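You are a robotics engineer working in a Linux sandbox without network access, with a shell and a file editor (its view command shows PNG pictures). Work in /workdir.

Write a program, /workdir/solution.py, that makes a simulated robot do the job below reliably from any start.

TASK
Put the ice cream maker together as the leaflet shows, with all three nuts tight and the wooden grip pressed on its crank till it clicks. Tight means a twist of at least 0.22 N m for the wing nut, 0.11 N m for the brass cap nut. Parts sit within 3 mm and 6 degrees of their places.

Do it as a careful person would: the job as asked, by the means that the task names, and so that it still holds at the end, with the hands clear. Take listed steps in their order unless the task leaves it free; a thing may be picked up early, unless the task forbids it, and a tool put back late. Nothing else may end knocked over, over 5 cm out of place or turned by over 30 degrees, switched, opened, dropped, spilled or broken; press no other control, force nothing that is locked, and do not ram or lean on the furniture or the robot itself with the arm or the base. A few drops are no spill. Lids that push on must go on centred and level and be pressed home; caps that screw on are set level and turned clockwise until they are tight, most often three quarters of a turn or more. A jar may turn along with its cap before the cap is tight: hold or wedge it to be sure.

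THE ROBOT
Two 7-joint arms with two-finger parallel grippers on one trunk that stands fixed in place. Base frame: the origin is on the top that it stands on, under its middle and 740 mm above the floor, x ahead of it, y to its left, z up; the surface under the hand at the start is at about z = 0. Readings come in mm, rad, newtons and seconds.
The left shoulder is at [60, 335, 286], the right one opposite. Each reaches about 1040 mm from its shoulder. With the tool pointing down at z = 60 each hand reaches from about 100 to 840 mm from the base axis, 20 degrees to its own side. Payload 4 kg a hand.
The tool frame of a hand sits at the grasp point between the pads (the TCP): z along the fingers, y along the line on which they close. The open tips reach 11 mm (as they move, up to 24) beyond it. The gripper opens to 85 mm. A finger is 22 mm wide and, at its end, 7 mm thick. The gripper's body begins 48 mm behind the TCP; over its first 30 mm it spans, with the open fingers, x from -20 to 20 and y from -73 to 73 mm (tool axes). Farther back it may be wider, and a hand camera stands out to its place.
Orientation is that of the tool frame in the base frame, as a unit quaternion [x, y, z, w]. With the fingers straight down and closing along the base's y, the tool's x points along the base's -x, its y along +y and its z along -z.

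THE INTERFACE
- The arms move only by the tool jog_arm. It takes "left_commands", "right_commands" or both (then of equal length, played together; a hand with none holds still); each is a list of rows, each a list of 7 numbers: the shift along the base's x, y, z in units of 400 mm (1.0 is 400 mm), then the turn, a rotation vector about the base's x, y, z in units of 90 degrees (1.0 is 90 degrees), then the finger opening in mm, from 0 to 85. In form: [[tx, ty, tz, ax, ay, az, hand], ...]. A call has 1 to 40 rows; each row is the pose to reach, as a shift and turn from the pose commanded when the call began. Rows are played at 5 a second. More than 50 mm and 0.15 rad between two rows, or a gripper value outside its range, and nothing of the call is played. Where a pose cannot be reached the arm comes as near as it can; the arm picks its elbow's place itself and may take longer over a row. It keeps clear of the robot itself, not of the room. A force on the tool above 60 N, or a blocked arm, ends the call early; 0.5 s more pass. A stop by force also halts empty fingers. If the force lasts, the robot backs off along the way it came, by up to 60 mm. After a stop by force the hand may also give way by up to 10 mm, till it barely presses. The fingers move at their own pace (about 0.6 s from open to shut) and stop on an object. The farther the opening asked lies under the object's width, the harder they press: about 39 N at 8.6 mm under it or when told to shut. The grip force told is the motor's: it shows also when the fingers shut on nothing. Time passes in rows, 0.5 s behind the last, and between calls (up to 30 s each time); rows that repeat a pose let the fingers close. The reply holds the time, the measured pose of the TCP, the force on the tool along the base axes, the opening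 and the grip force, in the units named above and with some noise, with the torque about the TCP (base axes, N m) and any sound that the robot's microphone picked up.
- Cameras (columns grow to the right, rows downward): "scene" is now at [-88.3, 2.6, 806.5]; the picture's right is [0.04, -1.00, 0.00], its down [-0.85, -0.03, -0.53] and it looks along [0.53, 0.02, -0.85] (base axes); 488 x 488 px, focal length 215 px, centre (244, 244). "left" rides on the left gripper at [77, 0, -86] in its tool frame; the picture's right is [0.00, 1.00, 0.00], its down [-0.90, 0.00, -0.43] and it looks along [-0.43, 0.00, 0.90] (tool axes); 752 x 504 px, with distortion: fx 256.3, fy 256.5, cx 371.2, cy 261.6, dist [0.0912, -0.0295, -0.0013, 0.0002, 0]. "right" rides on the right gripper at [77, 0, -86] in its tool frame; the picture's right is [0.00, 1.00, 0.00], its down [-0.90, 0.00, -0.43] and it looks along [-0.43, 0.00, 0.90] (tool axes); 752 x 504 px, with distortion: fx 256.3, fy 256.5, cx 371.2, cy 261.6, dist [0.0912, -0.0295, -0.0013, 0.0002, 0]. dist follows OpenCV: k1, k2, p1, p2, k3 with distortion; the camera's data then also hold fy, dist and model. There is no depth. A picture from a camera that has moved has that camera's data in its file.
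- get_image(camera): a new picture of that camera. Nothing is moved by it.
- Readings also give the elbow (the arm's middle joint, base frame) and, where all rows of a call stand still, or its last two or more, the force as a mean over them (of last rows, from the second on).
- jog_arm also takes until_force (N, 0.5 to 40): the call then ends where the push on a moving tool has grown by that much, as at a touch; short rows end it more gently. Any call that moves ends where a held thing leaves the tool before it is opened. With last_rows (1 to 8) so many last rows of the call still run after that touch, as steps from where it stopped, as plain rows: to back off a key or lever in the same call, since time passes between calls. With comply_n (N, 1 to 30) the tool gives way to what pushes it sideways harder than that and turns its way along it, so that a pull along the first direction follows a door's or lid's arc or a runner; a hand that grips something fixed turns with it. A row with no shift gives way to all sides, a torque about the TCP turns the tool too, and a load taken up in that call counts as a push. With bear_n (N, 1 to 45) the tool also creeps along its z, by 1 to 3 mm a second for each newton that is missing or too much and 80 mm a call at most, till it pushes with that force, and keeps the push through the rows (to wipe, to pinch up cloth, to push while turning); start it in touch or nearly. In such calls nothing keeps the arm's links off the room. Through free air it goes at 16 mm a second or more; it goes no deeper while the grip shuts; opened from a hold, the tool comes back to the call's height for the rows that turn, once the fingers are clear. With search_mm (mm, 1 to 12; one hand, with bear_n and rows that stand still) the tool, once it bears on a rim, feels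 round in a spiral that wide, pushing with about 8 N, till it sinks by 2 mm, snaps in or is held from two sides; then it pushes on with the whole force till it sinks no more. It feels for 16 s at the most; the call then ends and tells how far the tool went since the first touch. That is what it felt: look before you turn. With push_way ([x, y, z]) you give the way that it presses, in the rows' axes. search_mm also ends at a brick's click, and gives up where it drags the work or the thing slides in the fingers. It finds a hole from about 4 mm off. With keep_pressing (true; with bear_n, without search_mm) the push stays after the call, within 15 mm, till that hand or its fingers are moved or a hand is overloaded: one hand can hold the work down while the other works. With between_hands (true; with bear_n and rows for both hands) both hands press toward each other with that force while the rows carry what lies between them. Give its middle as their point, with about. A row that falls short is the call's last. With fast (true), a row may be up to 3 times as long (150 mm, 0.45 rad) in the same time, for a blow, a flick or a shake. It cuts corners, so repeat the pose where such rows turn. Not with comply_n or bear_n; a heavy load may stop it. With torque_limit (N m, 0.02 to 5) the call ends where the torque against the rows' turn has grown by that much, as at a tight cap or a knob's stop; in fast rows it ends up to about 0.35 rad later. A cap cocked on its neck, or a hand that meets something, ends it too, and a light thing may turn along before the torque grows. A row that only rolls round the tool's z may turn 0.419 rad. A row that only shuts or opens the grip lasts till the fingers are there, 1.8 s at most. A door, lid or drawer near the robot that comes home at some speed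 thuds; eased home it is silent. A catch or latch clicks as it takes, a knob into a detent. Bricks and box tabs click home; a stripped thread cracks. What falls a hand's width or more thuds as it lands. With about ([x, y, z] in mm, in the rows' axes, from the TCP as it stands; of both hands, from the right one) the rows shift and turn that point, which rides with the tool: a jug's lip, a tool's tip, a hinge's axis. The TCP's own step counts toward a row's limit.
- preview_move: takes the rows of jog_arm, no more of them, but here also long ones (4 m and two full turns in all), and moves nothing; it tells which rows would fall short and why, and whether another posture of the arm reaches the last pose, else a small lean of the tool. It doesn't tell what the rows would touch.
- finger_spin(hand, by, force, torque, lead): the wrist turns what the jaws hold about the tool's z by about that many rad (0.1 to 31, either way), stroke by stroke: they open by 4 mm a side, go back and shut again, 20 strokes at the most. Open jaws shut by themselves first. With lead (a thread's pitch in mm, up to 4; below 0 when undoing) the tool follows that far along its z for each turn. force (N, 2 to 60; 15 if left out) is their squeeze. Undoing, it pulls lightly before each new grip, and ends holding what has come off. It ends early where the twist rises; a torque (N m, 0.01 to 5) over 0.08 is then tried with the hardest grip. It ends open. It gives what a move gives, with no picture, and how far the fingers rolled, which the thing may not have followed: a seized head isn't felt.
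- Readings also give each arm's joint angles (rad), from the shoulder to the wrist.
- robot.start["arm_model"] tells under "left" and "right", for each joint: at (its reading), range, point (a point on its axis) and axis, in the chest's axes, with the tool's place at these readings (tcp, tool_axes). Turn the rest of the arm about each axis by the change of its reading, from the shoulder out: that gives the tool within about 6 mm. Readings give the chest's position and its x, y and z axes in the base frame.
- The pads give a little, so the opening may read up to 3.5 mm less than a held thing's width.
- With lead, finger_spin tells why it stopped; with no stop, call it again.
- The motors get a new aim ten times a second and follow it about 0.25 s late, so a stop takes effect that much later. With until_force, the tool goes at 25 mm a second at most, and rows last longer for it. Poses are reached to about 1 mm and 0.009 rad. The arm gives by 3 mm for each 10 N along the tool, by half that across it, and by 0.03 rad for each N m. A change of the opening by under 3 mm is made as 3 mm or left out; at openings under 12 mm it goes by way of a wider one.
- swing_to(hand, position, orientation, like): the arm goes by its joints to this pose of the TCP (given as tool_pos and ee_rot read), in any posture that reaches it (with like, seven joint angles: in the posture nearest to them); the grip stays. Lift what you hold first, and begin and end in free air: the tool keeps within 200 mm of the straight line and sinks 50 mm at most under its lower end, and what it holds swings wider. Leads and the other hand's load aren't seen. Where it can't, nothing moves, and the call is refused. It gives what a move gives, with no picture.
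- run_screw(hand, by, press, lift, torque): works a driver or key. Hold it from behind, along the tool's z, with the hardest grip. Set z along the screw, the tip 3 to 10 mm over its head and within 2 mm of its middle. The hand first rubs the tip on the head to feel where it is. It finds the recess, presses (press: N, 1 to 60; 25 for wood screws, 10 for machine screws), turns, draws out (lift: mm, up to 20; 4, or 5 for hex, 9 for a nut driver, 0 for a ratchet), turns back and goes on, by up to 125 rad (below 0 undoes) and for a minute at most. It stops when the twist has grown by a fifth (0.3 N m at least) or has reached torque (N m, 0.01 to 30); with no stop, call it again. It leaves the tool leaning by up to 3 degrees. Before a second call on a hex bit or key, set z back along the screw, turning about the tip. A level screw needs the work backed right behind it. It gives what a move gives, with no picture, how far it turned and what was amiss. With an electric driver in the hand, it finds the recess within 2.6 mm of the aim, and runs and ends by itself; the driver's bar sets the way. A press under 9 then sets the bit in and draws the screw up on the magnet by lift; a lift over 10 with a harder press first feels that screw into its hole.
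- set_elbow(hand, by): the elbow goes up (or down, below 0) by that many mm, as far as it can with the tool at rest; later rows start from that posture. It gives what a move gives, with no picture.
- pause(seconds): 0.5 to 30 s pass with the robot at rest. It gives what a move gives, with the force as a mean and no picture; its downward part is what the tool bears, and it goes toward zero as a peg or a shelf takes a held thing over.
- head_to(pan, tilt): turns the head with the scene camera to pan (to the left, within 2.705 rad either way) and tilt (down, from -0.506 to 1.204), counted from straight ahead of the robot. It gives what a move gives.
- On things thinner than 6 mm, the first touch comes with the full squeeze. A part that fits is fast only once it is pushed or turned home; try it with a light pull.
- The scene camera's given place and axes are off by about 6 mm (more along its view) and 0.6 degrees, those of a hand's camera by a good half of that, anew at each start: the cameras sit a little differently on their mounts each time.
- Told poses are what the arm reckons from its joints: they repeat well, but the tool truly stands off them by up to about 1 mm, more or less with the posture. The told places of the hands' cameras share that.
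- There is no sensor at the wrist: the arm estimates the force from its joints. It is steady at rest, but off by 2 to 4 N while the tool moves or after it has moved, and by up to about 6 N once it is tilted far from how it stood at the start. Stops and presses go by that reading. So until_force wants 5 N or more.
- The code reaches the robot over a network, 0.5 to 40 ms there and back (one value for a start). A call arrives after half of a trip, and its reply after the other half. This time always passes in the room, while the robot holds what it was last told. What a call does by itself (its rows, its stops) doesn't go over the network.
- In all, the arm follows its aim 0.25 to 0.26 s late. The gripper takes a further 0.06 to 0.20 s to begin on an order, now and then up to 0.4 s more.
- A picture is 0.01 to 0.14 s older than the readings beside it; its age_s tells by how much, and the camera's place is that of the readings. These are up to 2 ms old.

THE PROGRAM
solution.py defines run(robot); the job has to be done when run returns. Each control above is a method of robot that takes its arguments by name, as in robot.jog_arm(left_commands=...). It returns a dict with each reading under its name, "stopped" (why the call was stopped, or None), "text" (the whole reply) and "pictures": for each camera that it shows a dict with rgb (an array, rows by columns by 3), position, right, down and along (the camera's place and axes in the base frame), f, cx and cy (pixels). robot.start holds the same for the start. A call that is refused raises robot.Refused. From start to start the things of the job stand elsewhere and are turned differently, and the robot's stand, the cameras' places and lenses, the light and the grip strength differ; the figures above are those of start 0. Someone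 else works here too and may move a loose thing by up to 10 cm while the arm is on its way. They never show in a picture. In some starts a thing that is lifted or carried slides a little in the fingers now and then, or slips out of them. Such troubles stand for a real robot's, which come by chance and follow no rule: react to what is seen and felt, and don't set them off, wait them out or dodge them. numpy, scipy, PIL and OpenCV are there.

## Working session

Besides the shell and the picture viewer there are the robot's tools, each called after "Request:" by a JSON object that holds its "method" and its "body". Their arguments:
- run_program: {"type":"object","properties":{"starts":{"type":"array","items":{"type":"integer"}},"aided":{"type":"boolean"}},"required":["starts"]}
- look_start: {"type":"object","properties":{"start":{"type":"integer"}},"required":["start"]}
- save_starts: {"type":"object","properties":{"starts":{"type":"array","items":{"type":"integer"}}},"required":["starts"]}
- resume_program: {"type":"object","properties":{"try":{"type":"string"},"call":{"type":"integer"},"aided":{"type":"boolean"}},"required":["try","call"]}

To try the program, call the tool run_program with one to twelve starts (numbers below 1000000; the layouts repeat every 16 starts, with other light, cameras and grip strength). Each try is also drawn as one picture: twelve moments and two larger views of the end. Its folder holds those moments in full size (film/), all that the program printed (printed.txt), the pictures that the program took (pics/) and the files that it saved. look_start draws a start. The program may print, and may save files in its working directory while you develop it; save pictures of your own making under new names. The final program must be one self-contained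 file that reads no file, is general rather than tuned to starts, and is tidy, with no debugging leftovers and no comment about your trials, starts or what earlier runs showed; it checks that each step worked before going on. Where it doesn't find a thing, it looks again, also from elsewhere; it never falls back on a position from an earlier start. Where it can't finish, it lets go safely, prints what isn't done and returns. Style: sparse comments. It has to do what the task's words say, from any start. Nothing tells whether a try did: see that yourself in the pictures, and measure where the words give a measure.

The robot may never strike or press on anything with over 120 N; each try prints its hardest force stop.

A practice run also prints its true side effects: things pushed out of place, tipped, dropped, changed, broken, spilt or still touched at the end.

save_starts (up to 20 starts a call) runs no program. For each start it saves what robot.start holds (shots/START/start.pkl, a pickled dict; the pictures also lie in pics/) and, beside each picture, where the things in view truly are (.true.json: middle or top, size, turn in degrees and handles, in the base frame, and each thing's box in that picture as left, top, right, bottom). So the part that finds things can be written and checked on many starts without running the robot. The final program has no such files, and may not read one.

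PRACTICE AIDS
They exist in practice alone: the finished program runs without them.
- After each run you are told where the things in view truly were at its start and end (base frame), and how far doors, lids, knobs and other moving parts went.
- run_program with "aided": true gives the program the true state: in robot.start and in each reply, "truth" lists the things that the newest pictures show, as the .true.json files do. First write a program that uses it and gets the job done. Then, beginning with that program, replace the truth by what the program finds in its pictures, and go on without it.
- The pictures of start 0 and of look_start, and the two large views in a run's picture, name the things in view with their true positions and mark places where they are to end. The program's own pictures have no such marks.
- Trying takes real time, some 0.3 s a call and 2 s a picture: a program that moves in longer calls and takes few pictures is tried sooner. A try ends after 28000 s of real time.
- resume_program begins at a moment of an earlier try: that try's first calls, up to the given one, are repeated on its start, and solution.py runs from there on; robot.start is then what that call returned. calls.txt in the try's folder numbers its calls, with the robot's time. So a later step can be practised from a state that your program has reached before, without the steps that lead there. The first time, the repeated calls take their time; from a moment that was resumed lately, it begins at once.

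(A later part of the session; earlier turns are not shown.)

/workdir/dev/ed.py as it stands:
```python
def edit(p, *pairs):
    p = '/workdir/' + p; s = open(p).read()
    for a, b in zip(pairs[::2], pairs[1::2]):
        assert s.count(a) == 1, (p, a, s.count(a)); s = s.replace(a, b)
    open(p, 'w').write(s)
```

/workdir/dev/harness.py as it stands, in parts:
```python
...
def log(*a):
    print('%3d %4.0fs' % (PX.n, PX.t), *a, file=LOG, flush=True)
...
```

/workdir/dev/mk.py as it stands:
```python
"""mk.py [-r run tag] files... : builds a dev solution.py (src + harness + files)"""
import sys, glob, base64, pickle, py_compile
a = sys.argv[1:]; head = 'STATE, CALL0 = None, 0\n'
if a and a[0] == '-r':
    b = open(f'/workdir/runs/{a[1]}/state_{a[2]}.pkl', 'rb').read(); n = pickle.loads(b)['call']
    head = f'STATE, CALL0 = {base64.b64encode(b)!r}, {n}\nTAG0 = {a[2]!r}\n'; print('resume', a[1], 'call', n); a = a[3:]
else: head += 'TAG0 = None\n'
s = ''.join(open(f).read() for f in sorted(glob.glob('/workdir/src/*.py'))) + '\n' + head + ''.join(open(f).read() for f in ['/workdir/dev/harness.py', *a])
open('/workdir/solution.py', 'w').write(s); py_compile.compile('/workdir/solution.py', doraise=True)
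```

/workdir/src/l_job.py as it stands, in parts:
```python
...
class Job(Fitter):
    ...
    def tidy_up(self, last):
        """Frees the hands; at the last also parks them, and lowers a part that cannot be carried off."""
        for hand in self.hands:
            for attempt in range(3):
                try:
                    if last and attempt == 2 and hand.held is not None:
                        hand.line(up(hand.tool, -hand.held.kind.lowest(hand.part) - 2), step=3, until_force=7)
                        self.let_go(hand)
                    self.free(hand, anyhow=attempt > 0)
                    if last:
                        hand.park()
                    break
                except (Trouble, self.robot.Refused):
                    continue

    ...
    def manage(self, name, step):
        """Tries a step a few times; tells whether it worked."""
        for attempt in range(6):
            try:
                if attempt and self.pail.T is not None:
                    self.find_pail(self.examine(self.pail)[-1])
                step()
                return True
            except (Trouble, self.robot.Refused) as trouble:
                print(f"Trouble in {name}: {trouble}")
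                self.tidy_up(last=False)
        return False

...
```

```bash
cd /workdir && cat dev/tdrop.py dev/job.py dev/harness.py dev/offline.py dev/both.sh; cat src/b_shape.py | sed -n 85,138p
```

```text
exec(open('/workdir/dev/offline.py').read())
def lean_of(G): return between(G[:3, 2], -EZ) / DEG
for i in map(int, sys.argv[1:]):
    c = offline(i, Job); out = []; rng=np.random.default_rng(i+int(os.environ.get('SEED',0)))
    for t, T in zip(c.things, pickle.load(open('/workdir/dev/settled%d.pkl' % (i > 23), 'rb'))[i]): t.T = T
    if c.pail.T[1, 1] < 0: c.pail.T = c.pail.T @ upright(0, np.pi)
    for t in (c.can, c.dasher, c.lid, c.frame, *c.wing_nuts, c.crank, c.cap, c.grip):
        k=t.kind; rests={'can':[leaning(90)],'dasher':dasher_kind.rests[0],'lid':[EZ],'frame':[EZ,leaning(90),leaning(174,0)],'crank':sum(k.rests,[]),'cap nut':k.rests[0][1:]}.get(k.name,k.rests[0])
        home=t.middle; r=rng.integers(len(rests))
        for _ in range(300):
            p=np.r_[home[:2]+rng.normal(0,50,2),0]; T=shifted(k.resting(rests[r],rng.uniform(0,7),0),p); T=up(T,c.floors(apply(T,k.skin)).max())
            if is_clear(*carried(k.balls_at(np.eye(4),-0.5),T),c.obstacles(t)) and depth_within(c.table,p)>k.radius and len(set(c.floors(apply(T,k.skin))))==1: break
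        t.T=T; t0 = time.time(); txt = ''
        try:
            for n in range(8):
                p = c.plan(t, 3 + n / 2)
                if p is None:
                    q = c.push_plan(t)
                    if q is None: raise Trouble('')
                    txt += 'P'; t.T = shifted(t.T, (q[3] - q[2])[:3, 3] * 0.9); t.T=up(t.T,c.floors(t.middle[None])[0]-k.lowest(t.T)); continue
                if p.goals is None: txt += 'F'; break
                t.T = p.goals[0]; txt += 'S' if t.T[2, 2] > .9 else 'L'
            else: txt+=' FAIL'
        except Trouble as e: txt += ' FAIL'
        out.append('%s%.0f %s%s' % (k.name[:3], between(rests[r],EZ)/DEG, txt, ' %.0fs' % (time.time() - t0) if time.time() - t0 > 20 else ''))
        t.T = c.seats(t)[0]; t.built_in = True
    print(i % 16, '|'.join(out), flush=True)

def _located(r, c, t, v, *a):
    if t.T is not None: snap(v, [(t.kind.shape, t.T)], 'loc_' + t.kind.name); return fmt(t.T) + ' sup %.2f like %.2f' % (support(t.kind.shape, t.T, [v], c.occluders(t)), likeness(t.kind, t.T, [v], c.occluders(t)))
watch(Fitter, 'locate', _located)
watch(Fitter, 'find_pail', lambda r, c, v: (snap(v, [(PAIL, c.pail.T)], 'pail'), fmt(c.pail.T))[1])
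watch(globals(), 'pin_top', lambda r, v, p, radius, w: (snap(v, [(Shape([lathe((radius + 1.5, -0.1), (radius + 1.5, 0))]), pose(r))], 'pin'), '%s from %s eye %s' % (r, r - p, v.eye - r))[1])
watch(Fitter, 'feed', lambda r, c, h, *a: 'held at ' + fmt(h.part))
watch(Job, 'free')
watch(Fitter, 'bracing', lambda r, c: '%s %s' % (r[0].side, r[1] / DEG))
def truths(*names):
    if 'truth' in PX.start:
        log('   TRUTH', [(t['name'].split()[-1], *t['centre'], t.get('yaw'), t.get('tilt')) for t in PX.get_image(camera='scene')['truth'] if t['centre'][2] > 60 and 'leaflet' not in t['name'] and 'toaster' not in t['name']])
def yaws(tag):
    if 'truth' in PX.start:
        seen = {t['name'].split()[-2]+t['name'].split()[-1] if ' ' in t['name'] else t['name']: (t['yaw'], t['tilt']) for cam in ('scene', 'left', 'right') for t in PX.get_image(camera=cam)['truth'] if t['name'] in ('dasher', 'crank arm', 'brass cap nut', 'cross frame')}
        log('   YAWS', tag, seen)
watch(Fitter, "screw", lambda r, c, h, n, **k: yaws('screwed') if n is c.cap else '')
watch(Fitter, 'locate_crank', lambda r, c, v: yaws('before'))
def run(robot):
    c = make(Job, robot); first = 0 if TAG0 is None else 1 + int(TAG0[1:]) if TAG0[0] == 's' and TAG0[1:].isdigit() else 1
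    if TAG0 in ('survey', 'examined') and c.pail.T[1, 1] < 0: c.pail.T = c.pail.T @ upright(0, np.pi)
    steps = c.steps(); manage = c.manage
    def managed(name, step):
        k = [s[0] for s in steps].index(name); log('=====', k, name)
        def logged():
            try: step()
            except Trouble as e: log('!!!!! TROUBLE', e); raise
        r = manage(name, logged); truths(); k == 8 and yaws('after'); save_state(c, 's%d' % k)
        return r
    c.manage = managed; c.steps = lambda: steps[first:globals().get('LAST', 10) + 1]
    try: c.assemble()
    except Exception: log(traceback.format_exc()[-900:]); print(traceback.format_exc()[-300:])
    import resource; log('END cpu %.0f mem %.0f' % (time.process_time(), resource.getrusage(resource.RUSAGE_SELF).ru_maxrss / 1024))


# ================= dev harness
import base64, pickle, time, traceback
np.set_printoptions(precision=1, suppress=True, linewidth=220)
LOG = open('log.txt', 'w')
class Proxy:
    def __init__(s, robot): s.r, s.start, s.Refused, s.n, s.t = robot, robot.start, robot.Refused, CALL0, 0
    def __getattr__(s, name):
        def call(**kw):
            try: o = getattr(s.r, name)(**kw)
            except s.Refused as e: log('REFUSED', name, e); raise
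            if name == 'swing_to' and (o['stopped'] or np.abs(np.array(kw['like']) - o[kw['hand'] + '_joint angles']).max() > 0.3): log('SWING', o[kw['hand'] + '_joint angles'], np.round(kw['like'], 2).tolist(), np.round(kw['position']))
            s.n += 1; s.t = o.get('time', s.t)
            extra = {k: v for k, v in o.items() if not any(x in k for x in ('tool_pos', 'ee_rot', 'wrist_force', '_moment', '_width', 'grasp_force', 'joint', 'elbow', 'chest', 'head', 'truth', 'pictures', 'text', 'time', 'stopped', 'mean force', 'taken', 'stops so far'))}
            if name not in ('get_image', 'preview_move') and (extra or o['stopped'] or len(kw) > 1 and name == 'jog_arm'):
                h = kw.get('hand') or ('left' if 'left_commands' in kw else 'right')
                log('    ', name, h[0], {k: v for k, v in kw.items() if 'commands' not in k and k not in ('position', 'orientation', 'like', 'hand')}, o[h + '_tool_pos'], 'F', o[h + '_wrist_force'], 'Mz', o[h + '_moment'][2], 'w', o[h + '_width'], np.array(o[h + '_joint angles']) if name == 'finger_spin' else '', (o['stopped'] or '').replace('stopped in ', '').replace('the commanded pose now lies on the row', '')[:110], extra or '')
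            return o
        return call
def log(*a):
    print('%3d %4.0fs' % (PX.n, PX.t), *a, file=LOG, flush=True)
def fmt(x):
    if isinstance(x, Thing): return x.kind.name
    if isinstance(x, Kind): return x.name
    if isinstance(x, Hand): return x.side
    if isinstance(x, np.ndarray) and x.shape == (4, 4): return '%s z%s yaw %.1f' % (x[:3, 3], np.array2string(x[:3, 2], precision=3), heading(x[:3, 0]) / DEG)
    if isinstance(x, (float, np.floating)): return '%.2f' % x
    if isinstance(x, (list, tuple)): return '(' + ', '.join(fmt(y) for y in x) + ')' if len(x) < 3 and not any(isinstance(y, View) for y in x) else '[%d]' % len(x)
    if isinstance(x, (bool, np.bool_, int, str)) or x is None: return str(x)
    return '.'
def watch(owner, name, after=None):
    f = owner[name] if isinstance(owner, dict) else getattr(owner, name)
    def g(*a, **k):
        t = time.process_time()
        try: r = f(*a, **k)
        except Trouble as e: log(name, 'TROUBLE', e); raise
        t = time.process_time() - t
        log(name, *[fmt(x) for x in a if isinstance(x, (Thing, Kind))], '->', fmt(r), after(r, *a) or '' if after else '', '(%.1fs)' % t if t > 1.5 else '')
        return r
    if isinstance(owner, dict): owner[name] = g
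    else: setattr(owner, name, g)
def snap(view, items, name):
    c = view.project(apply(items[0][1], items[0][0].middle)); half = int(np.clip(view.f[0] * norm(items[0][0].points - items[0][0].middle).max() / norm(apply(items[0][1], items[0][0].middle) - view.eye) * 1.3 + 25, 60, 300)); s = 260 / half
    M = np.array([[s, 0, 260 - s * c[0]], [0, s, 260 - s * c[1]]]); im = cv2.warpAffine(view.rgb[..., ::-1], M, (520, 520), flags=cv2.INTER_CUBIC)
    for k, (shape, T) in enumerate(items):
        for u in view.contour(shape, T, step=max(1, 7 / s))[1] @ M[:, :2].T + M[:, 2]:
            cv2.circle(im, tuple((u * 16).astype(int).tolist()), 16, [(255, 255, 0), (255, 0, 255), (0, 255, 255)][k % 3], -1, cv2.LINE_AA, 4)
    cv2.imwrite('v%03d_%s.jpg' % (PX.n, name.replace(' ', '')), im)
    pickle.dump((view.picture, view.camera, view.tool, view.tint, [T for _, T in items], getattr(view, 'width', 85)), open('v%03d_%s.pkl' % (PX.n, name.replace(' ', '')), 'wb'))
TRUE = {'pail': 'ice cream pail', 'can': 'cream can', 'dasher': 'dasher', 'lid': 'can lid', 'frame': 'cross frame', 'crank': 'crank arm', 'cap nut': 'brass cap nut', 'grip': 'crank grip', 'wing nut': 'wing nut'}
def truth(name, cam='scene'):
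    if 'truth' in PX.start:
        log('   TRUTH', name, [(t['centre'], t['yaw'], t['tilt'], t['foot_top_z']) for t in PX.get_image(camera=cam)['truth'] if t['name'] == TRUE[name]])
def save_state(job, tag):
    state = dict(things=[(t.T, t.built_in) for t in job.things], table=job.table, hands=[(h.told_mount, h.mount, h.tint, h.opening, None if h.held is None else job.things.index(h.held), h.hold, getattr(h, 'pinch', None) and tuple(h.pinch)) for h in job.hands], start={k: START[k] for k in ('arm_model', 'chest position', 'pictures')}, call=PX.n)
    state['start']['pictures'] = {k: {a: b for a, b in v.items() if a != 'rgb'} for k, v in state['start']['pictures'].items()}
    pickle.dump(state, open('state_%s.pkl' % tag, 'wb')); log('STATE', tag, 'call', PX.n)
def make(cls, robot):
    global PX, START
    PX = Proxy(robot); START = PX.start
    if STATE is None: return cls(PX)
    state = pickle.loads(base64.b64decode(STATE)); START = PX.start = {**PX.start, **state['start']}
    for k in HANDS: START['pictures'][k]['rgb'] = np.zeros((504, 752, 3), np.uint8)
    job = cls(PX); job.table, job.calibrated = state['table'], True
    for t, x in zip(job.things, state['things']): t.T, t.built_in = x
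    for h, x in zip(job.hands, state['hands']):
        h.told_mount, h.mount, h.tint, h.opening, k, h.hold, p = x; h.held = None if k is None else job.things[k]; h.release_opening = p[2] + 20 if p else 85; h.pinch = p and Pinch(*p)
    return job

def _studied(r, c, t, views):
    if t.T is not None: snap(views[-1], [(t.kind.shape, t.T)], t.kind.name); return fmt(t.T) + ' like ' + ' '.join('%.2f' % likeness(t.kind, t.T, [v], c.occluders(t)) for v in views[-3:])
watch(Cell, 'study', _studied)
watch(Cell, 'survey')
watch(Hand, 'route', None) if 0 else None
def _held(r, c, h):
    snap(r, [(h.held.kind.shape, r.tool @ h.hold)], 'hold_' + h.held.kind.name)
    return '%s pinch at %s axis %s w %.1f sup %.2f' % (h.held.kind.name, apply(h.hold, h.pinch.point), np.array2string(h.hold[:3, 2], precision=3), h.width, support(h.held.kind.shape, r.tool @ h.hold, [r]))
watch(Carrier, 'check_hold', _held)
def _planned(p, c, t, *a, **k):
    if p is None: return 'BLOCKED'
    A = t.T @ p.grasp
    return '%s cost %.1f lean %.0f/%.0f pinch %s w%.0f at %s %s' % (p.hand.side, p.cost, between(A[:3, 2], -EZ) / DEG, np.arcsin(A[2, 1]) / DEG, p.pinch.point, p.pinch.width, apply(inverse(p.grasp), p.pinch.point), 'final' if p.goals is None else fmt(p.goals[0]))
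watch(Planner, 'plan', _planned)
watch(Carrier, 'pick')
watch(Planner, 'push_plan', lambda r, c, t: r and '%s from %s by %s lean %.0f' % (r[0].side, r[2][:3, 3], (r[3] - r[2])[:3, 3], lean_of(r[2])))
def lean_of(G): return between(G[:3, 2], -EZ) / DEG
def around(T): return np.array([T @ upright(0, a) for a in np.arange(24) * 15 * DEG])
def pic(h, name, items=None):
    v = h.look()
    if items: snap(v, items, name)
    else: cv2.imwrite('v%03d_%s.jpg' % (PX.n, name), v.rgb[..., ::-1])
    return v
exec(open('/workdir/dev/lib.py').read())
TRUE = {'pail': 'ice cream pail', 'can': 'cream can', 'dasher': 'dasher', 'lid': 'can lid', 'frame': 'cross frame', 'crank': 'crank arm', 'cap nut': 'brass cap nut', 'grip': 'crank grip', 'wing nut': 'wing nut', 'board': 'ice cream parts board', 'leaflet': 'ice cream maker leaflet'}
class Fake:
    class Refused(Exception): pass
def rundir(i): return glob.glob(f'/workdir/runs/01[45]_start{16 + i % 16}')[0]
def offline(i, cls=None, tag='examined', run=None):
    state = pickle.load(open((run or rundir(i)) + f'/state_{tag}.pkl', 'rb'))
    r = Fake(); r.start = {**pickle.load(open(f'/workdir/shots/{16 + i % 16}/start.pkl', 'rb')), **state['start']}
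    job = (cls or Cell)(r); job.table, job.calibrated = state['table'], True
    for t, x in zip(job.things, state['things']): t.T, t.built_in = x
    for h, x in zip(job.hands, state['hands']):
        h.told_mount, h.mount, h.tint = x[:3]; T = h.arm.forward(h.home[None])[0][0]
        job.reply.update({h.side + '_tool_pos': T[:3, 3], h.side + '_ee_rot': Rotation.from_matrix(T[:3, :3]).as_quat(), h.side + '_joint angles': h.home})
    return job
def run_views(c, run, upto=None):
    """views of the survey, from the run's pictures"""
    out = []; scene = None
    for f in sorted(glob.glob(run + '/pics/*.png')):
        side = f[:-4].split('_')[-1]
        if f.split('/')[-1].startswith('000'): continue
        p = json.load(open(f[:-3] + 'json')); p['rgb'] = cv2.imread(f)[..., ::-1].copy()
        if side == 'scene':
            scene = View(p, told_camera(p), robot=[(STAND, np.eye(4))] + [h.as_obstacle() for h in c.hands]); scene.tint = table_tint([scene]); break
        out.append(c.hands[side == 'right'].view_of(p))
    return out, scene
def vload(run, name):
    z = pickle.load(open(glob.glob(f'/workdir/runs/{run}/{name}*.pkl')[0], 'rb'))
    return View(z[0], z[1], z[2], z[5], [(STAND, np.eye(4))], z[3]), z[4]
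cd /workdir; export OMP_NUM_THREADS=1 OPENBLAS_NUM_THREADS=1; (python3 $1 16 17 18 19 20 21 22 23 > /tmp/a.txt 2>&1 & python3 $1 24 25 26 27 28 29 30 31 > /tmp/b.txt 2>&1; wait); cat /tmp/a.txt /tmp/b.txt
        s = np.arange(step / 2, ends[-1], step)
        k = np.searchsorted(ends, s)
        X = self.b[shown][k] - along[k] * ((ends[k] - s) / length[k])[:, None]
        free = ~self.hides(X, eye)
        return X[free], unit(along[k][free])


def surface(solids, spacing):
    """Points about spacing apart all over the solids' faces."""
    found = list(solids)
    for solid in solids:
        for corners in solid[ConvexHull(solid).simplices]:
            n = int(norm(corners - np.roll(corners, 1, 0)).max() / spacing * 1.5) + 1
            share = grid(*[np.linspace(0, 1, n + 1)] * 2)
            found.append(corners[0] + share[share.sum(1) < 1.001] @ (corners[1:] - corners[0]))
    found = np.concatenate(found)
    return found[np.unique(np.round(found / spacing), axis=0, return_index=True)[1]]


def rod(a, b, radius):
    along = pose(a, axes(b - a, [0.3, 0.5, 0.8]))
    return apply(along, lathe((radius, -radius), (radius, norm(b - a) + radius), sides=8))


def tip_reach(width):
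    """How far the finger tips stand out beyond the TCP at this opening."""
    return np.sqrt(57.15 ** 2 - (width / 2 - 4.9) ** 2) - 32.2


@functools.cache
def gripper_shape(width):
    y, z = width / 2, tip_reach(width)
    half = [box(-11, 11, y, y + 7.5, z - 38, z),
            box(-8, 8, y + 6, y + 14, z - 46, z - 14),
            np.r_[box(-19, 19, y, y + 13, z - 52, z - 39), box(-19, 19, 6, 20, -84, -74)],
            np.r_[box(-14, 14, y + 10, y + 32, z - 58, z - 43), box(-14, 14, 20, 30 + y, -92, -80)]]
    return Shape(half + [s * [1, -1, 1] for s in half]
                 + [box(-11, 11, -16, 16, -90, -48), box(-30, 30, -40, 40, -100, -58)])


WRIST = [box(60, 100, -15, 15, -124, -81), box(30, 70, -10, 10, -125, -100), box(-57, -30, -17, 17, -128, -90),
         box(0, 85, -45, 45, -170, -140), lathe((38, -75), (45, -170), sides=12)]


@functools.cache
def hand_balls(width):
    """Balls (x, y, z, radius) that cover the hand at this opening, with a margin."""
    solids = gripper_shape(width).solids
    groups = ((solids[0:8:4], 5, 0.8), (solids[1:8:4], 7, 2.5), (solids[2:4] + solids[6:] + WRIST, 16, 7))
    balls = []
    for group, spacing, radius in groups:
        X = np.concatenate([surface(group, spacing), *group])
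        balls.append(np.c_[X, np.full(len(X), radius)])
    return np.concatenate(balls)
```

```bash
cd /workdir && python3 - <<'E'
exec(open('dev/ed.py').read())
edit('src/l_job.py', "                except (Trouble, self.robot.Refused):\n                    continue", "                except Exception as trouble:\n                    print(f\"Trouble in freeing the {hand.side} hand: {trouble}\")",
 "            except (Trouble, self.robot.Refused) as trouble:", "            except Exception as trouble:")
edit('dev/job.py', "            except Trouble as e: log('!!!!! TROUBLE', e); raise\n", "            except Trouble as e: log('!!!!! TROUBLE', e); raise\n            except Exception: log('!!!!! CRASH', traceback.format_exc()[-900:]); raise\n")
E
python3 dev/mk.py dev/job.py; cat dev/sum.sh; sed -n 118,136p src/k_fit.py
```

```text
#!/bin/sh
# sum.sh run : one line per start
for r in /workdir/runs/$1_*; do echo "$(basename $r): $(grep -E '=====|END' $r/log.txt | awk '{printf "%s:%s ", ($3=="END"?"END":$4), $1} $3=="END" {print $2, $5, $7}')"; grep -E '!!!!!|Error' $r/log.txt | cut -c1-130; done
            hand.ease(up(aim, start) @ inverse(hand.hold))
            hand.move(up(aim, start) @ inverse(hand.hold), step=15, within=1)
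            hand.line(up(aim, end - 3) @ inverse(hand.hold), step=step, rest=2, until_force=7)
            self.feel_hold(hand)
            height = hand.part[2, 3] - goal[2, 3]
            if height < end + 2.5:
                return aim
            hand.line(up(hand.tool, start - height), step=8)
        raise Trouble(f"the {hand.held.kind.name} does not go in")

    def release(self, hand, goal):
        """Lets go of a part that is in its seat, and sees that it stays there."""
        thing, T = hand.held, hand.part
        self.let_go(hand)
        thing.T, thing.built_in = thing.kind.twin(centred(goal, T[:3, 3]), T), True
        self.confirm(thing, hand.look())

    def confirm(self, thing, view):
        views = [view]
```

Request:
{"method": "run_program", "body": {"starts": [119,123,125,126,113,114], "aided": true}}

```text
start 119: the program ran to its end; ended at 2163 s after 905 calls; force stops 0; side effects: none; picture: runs/057_start119/film.png
truly, at the start (base frame, mm): ice cream pail middle [346.0, -64.0, 104.0], turned 135.0 degrees; cream can middle [206.0, 90.0, 81.0], turned -174.0 degrees; dasher middle [398.0, 64.0, 97.0], turned -52.0 degrees; can lid middle [548.0, -218.0, 21.0], turned 148.0 degrees; cross frame middle [710.0, -226.0, 29.0], turned -136.0 degrees; crank arm middle [651.0, -123.0, 26.0], turned -104.0 degrees; wing nut middle [604.0, 81.0, 8.0], turned 80.0 degrees; wing nut middle [512.0, 95.0, 8.0], turned 4.0 degrees; brass cap nut middle [717.0, -142.0, 18.0], turned 120.0 degrees; crank grip middle [594.0, 20.0, 12.0], turned -132.0 degrees; ice cream maker leaflet middle [395.0, -451.0, 133.0], turned 143.0 degrees; ice cream parts board middle [650.0, -164.0, 9.0], turned 134.0 degrees; ice cream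 parts board middle [244.0, 216.0, 9.0], turned 135.0 degrees
truly, at the end (base frame, mm): ice cream pail middle [346.0, -62.0, 104.0], turned 133.0 degrees; cream can middle [345.0, -63.0, 89.0], turned 104.0 degrees; can lid middle [346.0, -62.0, 166.0], turned -118.0 degrees; cross frame middle [346.0, -61.0, 192.0], turned -47.0 degrees; crank arm middle [371.0, -40.0, 221.0], turned 43.0 degrees; wing nut middle [271.0, 18.0, 205.0], turned -143.0 degrees; wing nut middle [420.0, -143.0, 205.0], turned -54.0 degrees; brass cap nut middle [347.0, -62.0, 226.0], turned -86.0 degrees; crank grip middle [396.0, -16.0, 236.0], turned 164.0 degrees; ice cream maker leaflet middle [395.0, -451.0, 133.0], turned 143.0 degrees
truly, parts that move: toaster browning dial turns from 0 (shut) to 250 (open) degrees: 100 at the start, 100 to 100 on the way, 100 at the end; toaster cancel button slides from 0 (shut) to 2 (open) mm: -0 at the start, -0 to -0 on the way, -0 at the end; toaster lever slides from 0 (shut) to 76 (open) mm: -0 at the start, -0 to -0 on the way, -0 at the end
Trouble in turning the crank to the label: the crank does not stay where it is turned
Trouble in turning the crank to the label: the crank does not stay where it is turned
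The ice cream maker is put together.

start 123: the program ran to its end; ended at 2647 s after 1054 calls; force stops 0; side effects: none; picture: runs/057_start123/film.png
truly, at the start (base frame, mm): ice cream pail middle [315.0, -159.0, 104.0], turned 135.0 degrees; cream can middle [393.0, 62.0, 77.0], turned 68.0 degrees; dasher middle [210.0, 176.0, 40.0], turned -64.0 degrees; can lid middle [458.0, -335.0, 21.0], turned -60.0 degrees; cross frame middle [654.0, -376.0, 23.0], turned -121.0 degrees; crank arm middle [560.0, -258.0, 26.0], turned -20.0 degrees; wing nut middle [484.0, 28.0, 8.0], turned -150.0 degrees; wing nut middle [527.0, -147.0, 9.0], turned -95.0 degrees; brass cap nut middle [686.0, -137.0, 10.0], turned -29.0 degrees; crank grip middle [523.0, -55.0, 12.0], turned 47.0 degrees; ice cream maker leaflet middle [340.0, -540.0, 133.0], turned 133.0 degrees; ice cream parts board middle [590.0, -272.0, 9.0], turned 135.0 degrees
truly, at the end (base frame, mm): ice cream pail middle [315.0, -159.0, 104.0], turned 135.0 degrees; cream can middle [314.0, -159.0, 89.0], turned 149.0 degrees; can lid middle [315.0, -159.0, 166.0], turned 29.0 degrees; cross frame middle [315.0, -159.0, 192.0], turned -45.0 degrees; crank arm middle [339.0, -136.0, 221.0], turned 44.0 degrees; wing nut middle [393.0, -236.0, 205.0], turned -66.0 degrees; wing nut middle [237.0, -81.0, 205.0], turned 146.0 degrees; brass cap nut middle [316.0, -159.0, 226.0], turned 0.0 degrees; crank grip middle [364.0, -112.0, 237.0], turned 40.0 degrees; ice cream maker leaflet middle [340.0, -540.0, 133.0], turned 133.0 degrees
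truly, parts that move: toaster browning dial turns from 0 (shut) to 250 (open) degrees: 100 at the start, 100 to 100 on the way, 100 at the end; toaster cancel button slides from 0 (shut) to 2 (open) mm: -0 at the start, -0 to -0 on the way, -0 at the end; toaster lever slides from 0 (shut) to 76 (open) mm: -0 at the start, -0 to -0 on the way, -0 at the end
Trouble in putting the dasher in: the dasher slipped out of the fingers
Trouble in tightening wing nut 1: the right arm did not get there (stopped (right hand): the held thing left the tool; the commanded pose is now the measured one)
Trouble in freeing the right hand: the wing nut slipped out of the fingers
Trouble in tightening wing nut 2: the wing nut is not to be found
The ice cream maker is put together.

start 125: the program ran to its end; ended at 2583 s after 1137 calls; force stops 0; side effects: none; picture: runs/057_start125/film.png
truly, at the start (base frame, mm): ice cream pail middle [382.0, -99.0, 104.0], turned 135.0 degrees; cream can middle [247.0, 57.0, 81.0], turned -149.0 degrees; dasher middle [241.0, 417.0, 32.0], turned -19.0 degrees; can lid middle [576.0, -215.0, 21.0], turned 132.0 degrees; cross frame middle [727.0, -262.0, 29.0], turned -138.0 degrees; crank arm middle [669.0, -142.0, 26.0], turned 51.0 degrees; wing nut middle [542.0, 95.0, 8.0], turned -128.0 degrees; wing nut middle [623.0, -61.0, 9.0], turned -127.0 degrees; brass cap nut middle [428.0, 62.0, 10.0], turned -120.0 degrees; crank grip middle [642.0, -3.0, 12.0], turned -80.0 degrees; ice cream maker leaflet middle [401.0, -454.0, 133.0], turned 127.0 degrees; ice cream parts board middle [669.0, -198.0, 9.0], turned 132.0 degrees; ice cream parts board middle [279.0, 180.0, 9.0], turned 135.0 degrees
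truly, at the end (base frame, mm): ice cream pail middle [380.0, -101.0, 104.0], turned 134.0 degrees; cream can middle [379.0, -102.0, 89.0], turned 118.0 degrees; can lid middle [379.0, -101.0, 166.0], turned -106.0 degrees; cross frame middle [379.0, -101.0, 192.0], turned -46.0 degrees; crank arm middle [404.0, -78.0, 222.0], turned 43.0 degrees; wing nut middle [456.0, -181.0, 205.0], turned -166.0 degrees; wing nut middle [304.0, -22.0, 205.0], turned -13.0 degrees; brass cap nut middle [380.0, -100.0, 226.0], turned 170.0 degrees; crank grip middle [428.0, -55.0, 237.0], turned 100.0 degrees; ice cream maker leaflet middle [401.0, -454.0, 133.0], turned 127.0 degrees
truly, parts that move: toaster browning dial turns from 0 (shut) to 250 (open) degrees: 100 at the start, 100 to 100 on the way, 100 at the end; toaster cancel button slides from 0 (shut) to 2 (open) mm: -0 at the start, -0 to -0 on the way, -0 at the end; toaster lever slides from 0 (shut) to 76 (open) mm: -0 at the start, -0 to -0 on the way, -0 at the end
Trouble in turning the crank to the label: the crank does not stay where it is turned
Trouble in turning the crank to the label: the crank does not stay where it is turned
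Trouble in turning the crank to the label: the crank does not stay where it is turned
Trouble in turning the crank to the label: the crank does not stay where it is turned
Trouble in turning the crank to the label: the crank does not stay where it is turned
Trouble in turning the crank to the label: the crank does not stay where it is turned
Not done: turning the crank to the label

start 126: the program ran to its end; ended at 2331 s after 1048 calls; force stops 0; side effects: none; picture: runs/057_start126/film.png
truly, at the start (base frame, mm): ice cream pail middle [382.0, -28.0, 104.0], turned 135.0 degrees; cream can middle [214.0, 141.0, 81.0], turned -173.0 degrees; dasher middle [318.0, 262.0, 45.0], turned 20.0 degrees; can lid middle [569.0, -152.0, 21.0], turned 135.0 degrees; cross frame middle [722.0, -192.0, 29.0], turned -135.0 degrees; crank arm middle [665.0, -181.0, 26.0], turned -137.0 degrees; wing nut middle [480.0, 180.0, 8.0], turned -122.0 degrees; wing nut middle [751.0, -248.0, 8.0], turned 166.0 degrees; brass cap nut middle [681.0, -375.0, 10.0], turned 141.0 degrees; crank grip middle [528.0, 146.0, 12.0], turned -172.0 degrees; ice cream maker leaflet middle [467.0, -396.0, 133.0], turned 135.0 degrees; ice cream parts board middle [279.0, 251.0, 9.0], turned 135.0 degrees; ice cream parts board middle [661.0, -131.0, 9.0], turned 135.0 degrees
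truly, at the end (base frame, mm): ice cream pail middle [382.0, -28.0, 104.0], turned 135.0 degrees; cream can middle [381.0, -28.0, 89.0], turned -6.0 degrees; can lid middle [381.0, -28.0, 166.0], turned -135.0 degrees; cross frame middle [381.0, -28.0, 192.0], turned -45.0 degrees; crank arm middle [406.0, -4.0, 221.0], turned 43.0 degrees; wing nut middle [459.0, -106.0, 205.0], turned 134.0 degrees; wing nut middle [304.0, 50.0, 205.0], turned 132.0 degrees; brass cap nut middle [382.0, -27.0, 226.0], turned 110.0 degrees; crank grip middle [430.0, 19.0, 236.0], turned -4.0 degrees; ice cream maker leaflet middle [467.0, -396.0, 133.0], turned 135.0 degrees
truly, parts that move: toaster browning dial turns from 0 (shut) to 250 (open) degrees: 100 at the start, 100 to 100 on the way, 100 at the end; toaster cancel button slides from 0 (shut) to 2 (open) mm: -0 at the start, -0 to -0 on the way, -0 at the end; toaster lever slides from 0 (shut) to 76 (open) mm: -0 at the start, -0 to -0 on the way, -0 at the end
Trouble in turning the crank to the label: the crank does not stay where it is turned
Trouble in turning the crank to the label: the crank does not stay where it is turned
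Trouble in turning the crank to the label: the crank does not stay where it is turned
Trouble in turning the crank to the label: the crank does not stay where it is turned
Trouble in turning the crank to the label: the crank does not stay where it is turned
Trouble in turning the crank to the label: the crank does not stay where it is turned
Not done: turning the crank to the label

start 113: the program ran to its end; ended at 3390 s after 1361 calls; force stops 0; side effects: none; picture: runs/057_start113/film.png
truly, at the start (base frame, mm): ice cream pail middle [346.0, -134.0, 104.0], turned 135.0 degrees; cream can middle [173.0, 32.0, 81.0], turned 9.0 degrees; dasher middle [325.0, -3.0, 32.0], turned -79.0 degrees; can lid middle [518.0, -282.0, 21.0], turned 36.0 degrees; cross frame middle [687.0, -298.0, 29.0], turned -135.0 degrees; crank arm middle [626.0, -250.0, 26.0], turned 131.0 degrees; wing nut middle [787.0, -281.0, 8.0], turned -107.0 degrees; wing nut middle [741.0, -185.0, 16.0], turned -128.0 degrees; brass cap nut middle [626.0, -94.0, 18.0], turned -150.0 degrees; crank grip middle [677.0, -52.0, 16.0], turned 21.0 degrees; ice cream maker leaflet middle [399.0, -529.0, 133.0], turned 136.0 degrees; ice cream parts board middle [244.0, 145.0, 9.0], turned 135.0 degrees; ice cream parts board middle [626.0, -237.0, 9.0], turned 135.0 degrees
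truly, at the end (base frame, mm): ice cream pail middle [344.0, -135.0, 104.0], turned 132.0 degrees; cream can middle [343.0, -135.0, 89.0], turned -31.0 degrees; can lid middle [344.0, -134.0, 166.0], turned -48.0 degrees; cross frame middle [344.0, -134.0, 192.0], turned -48.0 degrees; crank arm middle [369.0, -112.0, 221.0], turned 41.0 degrees; wing nut middle [271.0, -53.0, 205.0], turned 48.0 degrees; wing nut middle [418.0, -217.0, 205.0], turned -83.0 degrees; brass cap nut middle [345.0, -133.0, 226.0], turned -149.0 degrees; crank grip middle [395.0, -89.0, 236.0], turned 131.0 degrees; ice cream maker leaflet middle [399.0, -529.0, 133.0], turned 136.0 degrees
truly, parts that move: toaster browning dial turns from 0 (shut) to 250 (open) degrees: 100 at the start, 100 to 100 on the way, 100 at the end; toaster cancel button slides from 0 (shut) to 2 (open) mm: -0 at the start, -0 to -0 on the way, -0 at the end; toaster lever slides from 0 (shut) to 76 (open) mm: -0 at the start, -0 to -0 on the way, -0 at the end
Trouble in tightening wing nut 2: the wing nut slipped out of the fingers
Trouble in tightening wing nut 2: the wing nut slipped out of the fingers
Trouble in tightening wing nut 2: the wing nut slipped out of the fingers
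Trouble in tightening wing nut 2: the wing nut slipped out of the fingers
Trouble in tightening wing nut 2: the wing nut slipped out of the fingers
Trouble in pressing the grip on: the grip is not to be made out
Trouble in pressing the grip on: the grip is not to be made out
The ice cream maker is put together.

start 114: the program ran to its end; ended at 2051 s after 799 calls; force stops 0; side effects: none; picture: runs/057_start114/film.png
truly, at the start (base frame, mm): ice cream pail middle [382.0, -28.0, 104.0], turned 135.0 degrees; cream can middle [200.0, 101.0, 78.0], turned 19.0 degrees; dasher middle [128.0, 388.0, 32.0], turned 62.0 degrees; can lid middle [564.0, -183.0, 21.0], turned 11.0 degrees; cross frame middle [722.0, -192.0, 29.0], turned -135.0 degrees; crank arm middle [640.0, -93.0, 26.0], turned 135.0 degrees; wing nut middle [552.0, 216.0, 8.0], turned 42.0 degrees; wing nut middle [709.0, 59.0, 8.0], turned 160.0 degrees; brass cap nut middle [540.0, 153.0, 10.0], turned 81.0 degrees; crank grip middle [575.0, 9.0, 12.0], turned -3.0 degrees; ice cream parts board middle [294.0, 251.0, 9.0], turned 135.0 degrees; ice cream maker leaflet middle [448.0, -393.0, 133.0], turned 138.0 degrees
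truly, at the end (base frame, mm): ice cream pail middle [378.0, -37.0, 104.0], turned 127.0 degrees; cream can middle [377.0, -38.0, 89.0], turned -137.0 degrees; dasher middle [378.0, -37.0, 123.0], turned 124.0 degrees; can lid middle [378.0, -37.0, 166.0], turned 77.0 degrees; cross frame middle [379.0, -36.0, 192.0], turned -53.0 degrees; crank arm middle [405.0, -16.0, 221.0], turned 35.0 degrees; wing nut middle [312.0, 51.0, 205.0], turned -95.0 degrees; wing nut middle [444.0, -125.0, 205.0], turned 44.0 degrees; brass cap nut middle [378.0, -35.0, 226.0], turned 40.0 degrees; crank grip middle [432.0, 3.0, 237.0], turned 123.0 degrees; ice cream maker leaflet middle [448.0, -393.0, 133.0], turned 138.0 degrees
truly, parts that move: toaster browning dial turns from 0 (shut) to 250 (open) degrees: 100 at the start, 100 to 100 on the way, 100 at the end; toaster cancel button slides from 0 (shut) to 2 (open) mm: -0 at the start, -0 to -0 on the way, -0 at the end
Trouble in turning the crank to the label: the crank does not stay where it is turned
The ice cream maker is put together.
```

```bash
cd /workdir && sh dev/sum.sh 057 | cut -c1-200 | grep -v "does not stay"; cat dev/lg.sh; for s in 126 125; do echo == $s; awk '/===== 10/{f=1} f' runs/057_start$s/log.txt | head -24 | cut -c1-190; done
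```

```text
057_start113: 0:0 1:35 2:70 3:119 4:163 5:202 6:363 7:933 8:975 9:1071 10:1341 END:1361 3390s 250 502
387  896s !!!!! TROUBLE the wing nut slipped out of the fingers
460 1075s !!!!! TROUBLE the wing nut slipped out of the fingers
538 1273s !!!!! TROUBLE the wing nut slipped out of the fingers
615 1485s !!!!! TROUBLE the wing nut slipped out of the fingers
711 1722s !!!!! TROUBLE the wing nut slipped out of the fingers
1128 2853s !!!!! TROUBLE the grip is not to be made out
1191 3008s !!!!! TROUBLE the grip is not to be made out
057_start114: 0:0 1:35 2:71 3:118 4:161 5:197 6:334 7:482 8:528 9:618 10:724 END:798 2051s 117 524
057_start119: 0:0 1:36 2:72 3:147 4:193 5:231 6:399 7:574 8:618 9:703 10:778 END:904 2163s 148 526
057_start123: 0:0 1:35 2:79 3:173 4:219 5:262 6:474 7:805 8:845 9:927 10:1034 END:1053 2647s 194 513
 99  249s !!!!! TROUBLE the dasher slipped out of the fingers
288  625s !!!!! TROUBLE the right arm did not get there (stopped (right hand): the held thing left the tool; the commanded pose is
551 1384s !!!!! TROUBLE the wing nut is not to be found
057_start125: 0:0 1:35 2:69 3:116 4:166 5:204 6:350 7:580 8:620 9:739 10:825 END:1137 2583s 162 530
057_start126: 0:0 1:35 2:80 3:125 4:173 5:214 6:351 7:522 8:562 9:646 10:731 END:1046 2331s 141 521
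#!/bin/sh
# lg.sh run [from_call to_call] : compact log
R=$(ls -d /workdir/runs/$1* | tail -1)
awk -v a=${2:-0} -v b=${3:-99999} '$1+0>=a && $1+0<=b' $R/log.txt | sed -e "s/(right hand): the force on the tool changed by as much as was asked.*/TOUCH/; s/(left hand): the force on the tool changed by as much as was asked.*/TOUCH/; s/{'until_force': \(.\)}/uf\1/; s/  */ /g; s/ z\[ *-*0\.0* *-*0\.0* *1\.0* *\]//; s/, 'push_way': \[0, 0, -1\]//; s/{'by.*'lead': [0-9.]*}//; s/the twist at the wrist rose to the torque asked for/TWIST/; s/'fingers rolled'/rolled/" | grep -v -E "${X:-^$}" | cut -c1-${W:-170}
== 126
731 1838s ===== 10 turning the crank to the label
735 1841s locate grip -> True [430.4  19.2 212. ] z[0. 0. 1.] yaw -105.5 sup 0.88 like 0.68 
737 1842s locate frame -> True [381.8 -28.4 181.4] z[ 0.001 -0.     1.   ] yaw 134.8 sup 0.93 like 0.91 
737 1842s find_pail -> None [381.8 -28.4   0. ] z[0. 0. 1.] yaw -45.2 
737 1842s locate grip -> True [430.4  19.2 212. ] z[0. 0. 1.] yaw -105.4 sup 0.88 like 0.67 
739 1846s      jog_arm r {'until_force': 10} [430.4, 19.6, 267.5] F [-0.9, -0.7, 1.1] Mz 0.26 w 45.6   
741 1849s      jog_arm r {'until_force': 12} [428.9, 18.0, 268.0] F [1.7, 2.8, 1.1] Mz 0.2 w 25.6   
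746 1854s locate grip -> True [430.2  19.9 212. ] z[0. 0. 1.] yaw -105.4 sup 0.87 like 0.66 
748 1855s locate frame -> True [381.9 -28.3 181.4] z[ 0.001 -0.001  1.   ] yaw 134.8 sup 0.91 like 0.89 
748 1855s find_pail -> None [381.9 -28.3   0. ] z[0. 0. 1.] yaw -45.2 
748 1855s locate grip -> True [430.3  20.  212. ] z[-0. -0.  1.] yaw -105.4 sup 0.87 like 0.66 
751 1860s      jog_arm r {'until_force': 10} [430.2, 20.8, 267.1] F [-0.6, 0.9, 1.3] Mz 0.09 w 46.4   
753 1863s      jog_arm r {'until_force': 12} [429.2, 18.6, 267.9] F [1.3, 3.5, 1.4] Mz 0.05 w 25.6   
758 1868s locate grip -> True [430.1  19.6 212. ] z[-0. -0.  1.] yaw -105.4 sup 0.85 like 0.65 
760 1869s locate frame -> True [381.6 -28.2 181.4] z[ 0.001 -0.001  1.   ] yaw 134.8 sup 0.90 like 0.89 
760 1869s find_pail -> None [381.6 -28.2   0. ] z[0. 0. 1.] yaw -45.2 
760 1869s locate grip -> True [430.1  19.6 212. ] z[-0. -0.  1.] yaw -105.4 sup 0.85 like 0.67 
762 1873s      jog_arm r {'until_force': 10} [430.1, 19.7, 266.7] F [-1.5, 0.2, 0.9] Mz 0.16 w 46.4   
764 1876s      jog_arm r {'until_force': 12} [428.5, 18.3, 268.1] F [0.9, 2.7, 0.0] Mz 0.1 w 25.6   
769 1881s locate grip -> True [430.5  19.6 212. ] z[-0. -0.  1.] yaw -105.4 sup 0.86 like 0.66 
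771 1882s locate frame -> True [382.  -28.3 181.5] z[ 0.001 -0.002  1.   ] yaw 134.8 sup 0.91 like 0.89 
771 1882s find_pail -> None [382.  -28.3   0. ] z[0. 0. 1.] yaw -45.2 
771 1882s locate grip -> True [430.6  19.6 212. ] z[-0.    -0.001  1.   ] yaw -105.4 sup 0.86 like 0.67 
774 1887s      jog_arm r {'until_force': 10} [430.3, 19.5, 266.7] F [-1.0, -0.3, 1.1] Mz 0.23 w 46.4   
== 125
825 2087s ===== 10 turning the crank to the label
829 2090s locate grip -> True [430.6 -57.  212. ] z[0.    0.001 1.   ] yaw 13.2 sup 0.89 like 0.66 
831 2091s locate frame -> True [ 378.7 -101.3  181.5] z[ 0.001 -0.001  1.   ] yaw 133.5 sup 0.91 like 0.89 
831 2091s find_pail -> None [ 378.7 -101.3    0. ] z[0. 0. 1.] yaw -46.5 
831 2091s locate grip -> True [430.6 -57.  212. ] z[0.    0.001 1.   ] yaw 13.3 sup 0.88 like 0.64 
833 2096s      jog_arm r {'until_force': 10} [430.4, -56.9, 266.9] F [-0.1, -1.0, 1.6] Mz 0.29 w 46.0   
835 2099s      jog_arm r {'until_force': 12} [428.1, -56.4, 268.2] F [5.3, -0.2, 0.7] Mz 0.39 w 26.0   
840 2104s locate grip -> True [429.3 -56.2 212. ] z[0.    0.001 1.   ] yaw 13.3 sup 0.88 like 0.66 
842 2105s locate frame -> True [ 378.5 -101.2  181.6] z[ 0.001 -0.001  1.   ] yaw 133.5 sup 0.89 like 0.87 
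842 2105s find_pail -> None [ 378.5 -101.2    0. ] z[0. 0. 1.] yaw -46.5 
842 2105s locate grip -> True [429.3 -56.1 212. ] z[0.    0.001 1.   ] yaw 13.3 sup 0.88 like 0.67 
844 2110s      jog_arm r {'until_force': 10} [430.0, -56.0, 267.4] F [0.2, -2.0, -0.8] Mz 0.11 w 46.4   
846 2112s      jog_arm r {'until_force': 12} [428.0, -56.9, 268.2] F [5.7, 0.2, -0.7] Mz 0.3 w 26.0   
851 2118s locate grip -> True [429.2 -56.3 212. ] z[-0.     0.002  1.   ] yaw 13.3 sup 0.88 like 0.66 
853 2119s locate frame -> True [ 378.3 -101.3  181.7] z[ 0.002 -0.002  1.   ] yaw 133.5 sup 0.90 like 0.88 
853 2119s find_pail -> None [ 378.3 -101.3    0. ] z[0. 0. 1.] yaw -46.5 
853 2119s locate grip -> True [429.4 -56.1 212. ] z[-0.     0.002  1.   ] yaw 13.3 sup 0.87 like 0.64 
855 2123s      jog_arm r {'until_force': 10} [429.5, -56.5, 267.1] F [-0.1, -0.6, 0.5] Mz 0.16 w 46.4   
857 2126s      jog_arm r {'until_force': 12} [427.5, -56.1, 267.7] F [5.8, 0.0, 1.5] Mz 0.36 w 26.0   
862 2131s locate grip -> True [429.  -55.7 212. ] z[-0.001  0.001  1.   ] yaw 13.3 sup 0.86 like 0.63 
864 2132s locate frame -> True [ 378.4 -101.4  181.7] z[ 0.002 -0.002  1.   ] yaw 133.5 sup 0.90 like 0.89 
864 2132s find_pail -> None [ 378.4 -101.4    0. ] z[0. 0. 1.] yaw -46.5 
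864 2132s locate grip -> True [429.1 -55.6 212. ] z[-0.001  0.001  1.   ] yaw 13.3 sup 0.86 like 0.64 
866 2136s      jog_arm r {'until_force': 10} [429.1, -55.8, 266.8] F [-0.4, 0.4, 2.2] Mz 0.17 w 46.4   
```

```bash
cd /workdir && X='study|find_pail|locate' W=200 sh dev/lg.sh 057_start113 363 720
```

```text
363 855s TRUTH [('pail', 347.0, -135.0, 104.0, 135.0, 0), ('can', 346.0, -134.0, 89.0, -28.0, 0), ('dasher', 346.0, -134.0, 123.0, -134.0, 0), ('lid', 345.0, -134.0, 166.0, -45.0, 0), ('frame', 347.0,
363 855s STATE s5 call 363
363 855s ===== 6 tightening wing nut 2
374 876s plan wing nut -> [5] right cost 7.1 lean 45/-0 pinch [ 0. 0. 17.] w38 at [-6.5 0. 18.6] [200. 135. 8.] yaw 75.0 
383 893s jog_arm r uf8 [771.8, -278.3, 26.0] F [0.4, 0.9, 3.9] Mz 0.2 w 50.4 
385 895s jog_arm r {} [771.6, -278.2, 45.9] F [0.3, 0.3, 2.9] Mz 0.17 w 0.0 row 3 (right hand): the held thing left the tool; the commanded pose is now the measured one 
387 896s check_hold TROUBLE the wing nut slipped out of the fingers
387 896s pick TROUBLE the wing nut slipped out of the fingers
387 896s !!!!! TROUBLE the wing nut slipped out of the fingers
387 896s free -> None 
389 899s free -> None 
412 963s SWING [0.744, -0.024, -0.316, 1.808, 0.127, 1.464, -2.238] [1.08, -0.03, 0.0, 1.82, 0.14, 1.47, -2.26] [220. 120. 335.]
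420 990s survey -> [7] (4.9s)
429 1012s plan wing nut -> [5] right cost 5.7 lean 30/0 pinch [ 0. 0. 17.] w38 at [ 3.5 0. 18.6] [440. 120. 0.] yaw -150.0 
436 1022s jog_arm r uf8 [796.8, -327.0, 26.3] F [-1.5, -0.2, 2.0] Mz 0.29 w 58.0 
439 1027s pick wing nut -> False 
449 1051s plan wing nut -> [5] right cost 7.4 lean 45/0 pinch [ 0. 0. 17.] w38 at [-6.5 0. 18.6] [200. 135. 8.] yaw 75.0 
456 1072s jog_arm r uf8 [805.2, -331.5, 27.1] F [-0.4, -0.1, 2.7] Mz 0.34 w 58.3 
458 1074s jog_arm r {} [805.3, -330.8, 47.1] F [0.8, -1.0, 2.9] Mz 0.21 w 0.0 row 3 (right hand): the held thing left the tool; the commanded pose is now the measured one 
460 1075s check_hold TROUBLE the wing nut slipped out of the fingers
460 1075s pick TROUBLE the wing nut slipped out of the fingers
460 1075s !!!!! TROUBLE the wing nut slipped out of the fingers
460 1075s free -> None 
460 1075s free -> None 
494 1166s survey -> [7] (4.7s)
503 1192s plan wing nut -> [5] right cost 6.9 lean 30/0 pinch [ 0. 0. 17.] w38 at [ 3.5 0. 18.6] [200. 135. 8.] yaw -105.0 
512 1216s jog_arm r uf8 [806.2, -347.7, 26.3] F [0.7, 0.3, 2.0] Mz 0.22 w 58.3 
515 1221s pick wing nut -> False 
526 1247s plan wing nut -> [5] right cost 8.6 lean 45/-0 pinch [ 0. 0. 17.] w38 at [-6.5 0. 18.6] [200. 135. 8.] yaw 75.0 
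534 1270s jog_arm r uf8 [815.4, -350.1, 27.1] F [-0.3, -0.6, 2.3] Mz 0.2 w 58.0 
536 1272s jog_arm r {} [816.4, -350.4, 47.9] F [0.8, -0.5, 3.4] Mz -0.07 w 0.0 row 3 (right hand): the held thing left the tool; the commanded pose is now the measured one 
538 1273s check_hold TROUBLE the wing nut slipped out of the fingers
538 1273s pick TROUBLE the wing nut slipped out of the fingers
538 1273s !!!!! TROUBLE the wing nut slipped out of the fingers
538 1273s free -> None 
538 1273s free -> None 
572 1392s survey -> [7] (5.6s)
579 1416s plan wing nut -> [5] right cost 14.1 lean 35/-0 pinch [0. 5.5 7.5] w15 at [ 0. 0. 22.2] [571.6 -3.1 8.5] z[-0.966 0.259 0. ] yaw -105.0 
591 1436s jog_arm r uf8 [834.8, -373.4, 29.8] F [1.0, -0.1, 0.7] Mz 0.33 w 34.8 
594 1440s pick wing nut -> False (4.4s)
603 1459s plan wing nut -> [5] right cost 10.0 lean 47/1 pinch [ 0. 0. 17.] w38 at [-6.5 0. 18.6] [200. 135. 8.] yaw 75.0 
611 1482s jog_arm r uf8 [837.1, -351.8, 26.4] F [1.1, -0.1, 1.2] Mz 0.28 w 58.3 
613 1484s jog_arm r {} [836.9, -351.8, 53.5] F [0.0, -0.5, 1.8] Mz 0.13 w 0.0 row 3 (right hand): the held thing left the tool; the commanded pose is now the measured one 
615 1485s check_hold TROUBLE the wing nut slipped out of the fingers
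615 1485s pick TROUBLE the wing nut slipped out of the fingers
615 1485s !!!!! TROUBLE the wing nut slipped out of the fingers
615 1485s free -> None 
615 1485s free -> None 
650 1563s survey -> [7] (7.1s)
659 1604s plan wing nut -> [5] right cost 8.3 lean 30/-0 pinch [ 0. 0. 17.] w38 at [ 3.5 0. 18.6] [200. 135. 8.] yaw -105.0 
667 1627s jog_arm r uf8 [854.1, -361.8, 26.0] F [0.2, -0.3, 1.3] Mz 0.29 w 58.3 
670 1632s pick wing nut -> False 
679 1653s plan wing nut -> [5] right cost 10.1 lean 30/-0 pinch [ 0. 0. 17.] w38 at [ 3.5 0. 18.6] [200. 135. 8.] yaw -105.0 
687 1677s jog_arm r uf8 [866.9, -352.3, 26.2] F [-0.2, -0.4, 0.7] Mz 0.26 w 58.3 
690 1682s pick wing nut -> False 
699 1705s plan wing nut -> [5] right cost 11.5 lean 45/0 pinch [ 0. 0. 17.] w38 at [-6.5 0. 18.6] [200. 135. 8.] yaw 75.0 
707 1719s jog_arm r uf8 [875.6, -346.4, 26.1] F [-0.3, -0.1, 1.7] Mz -0.03 w 58.3 
709 1721s jog_arm r {} [876.4, -345.9, 46.2] F [1.7, 0.0, 2.2] Mz 0.13 w 0.0 row 3 (right hand): the held thing left the tool; the commanded pose is now the measured one 
711 1722s check_hold TROUBLE the wing nut slipped out of the fingers
711 1722s pick TROUBLE the wing nut slipped out of the fingers
711 1722s !!!!! TROUBLE the wing nut slipped out of the fingers
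711 1722s free -> None 
713 1725s free -> None 
```

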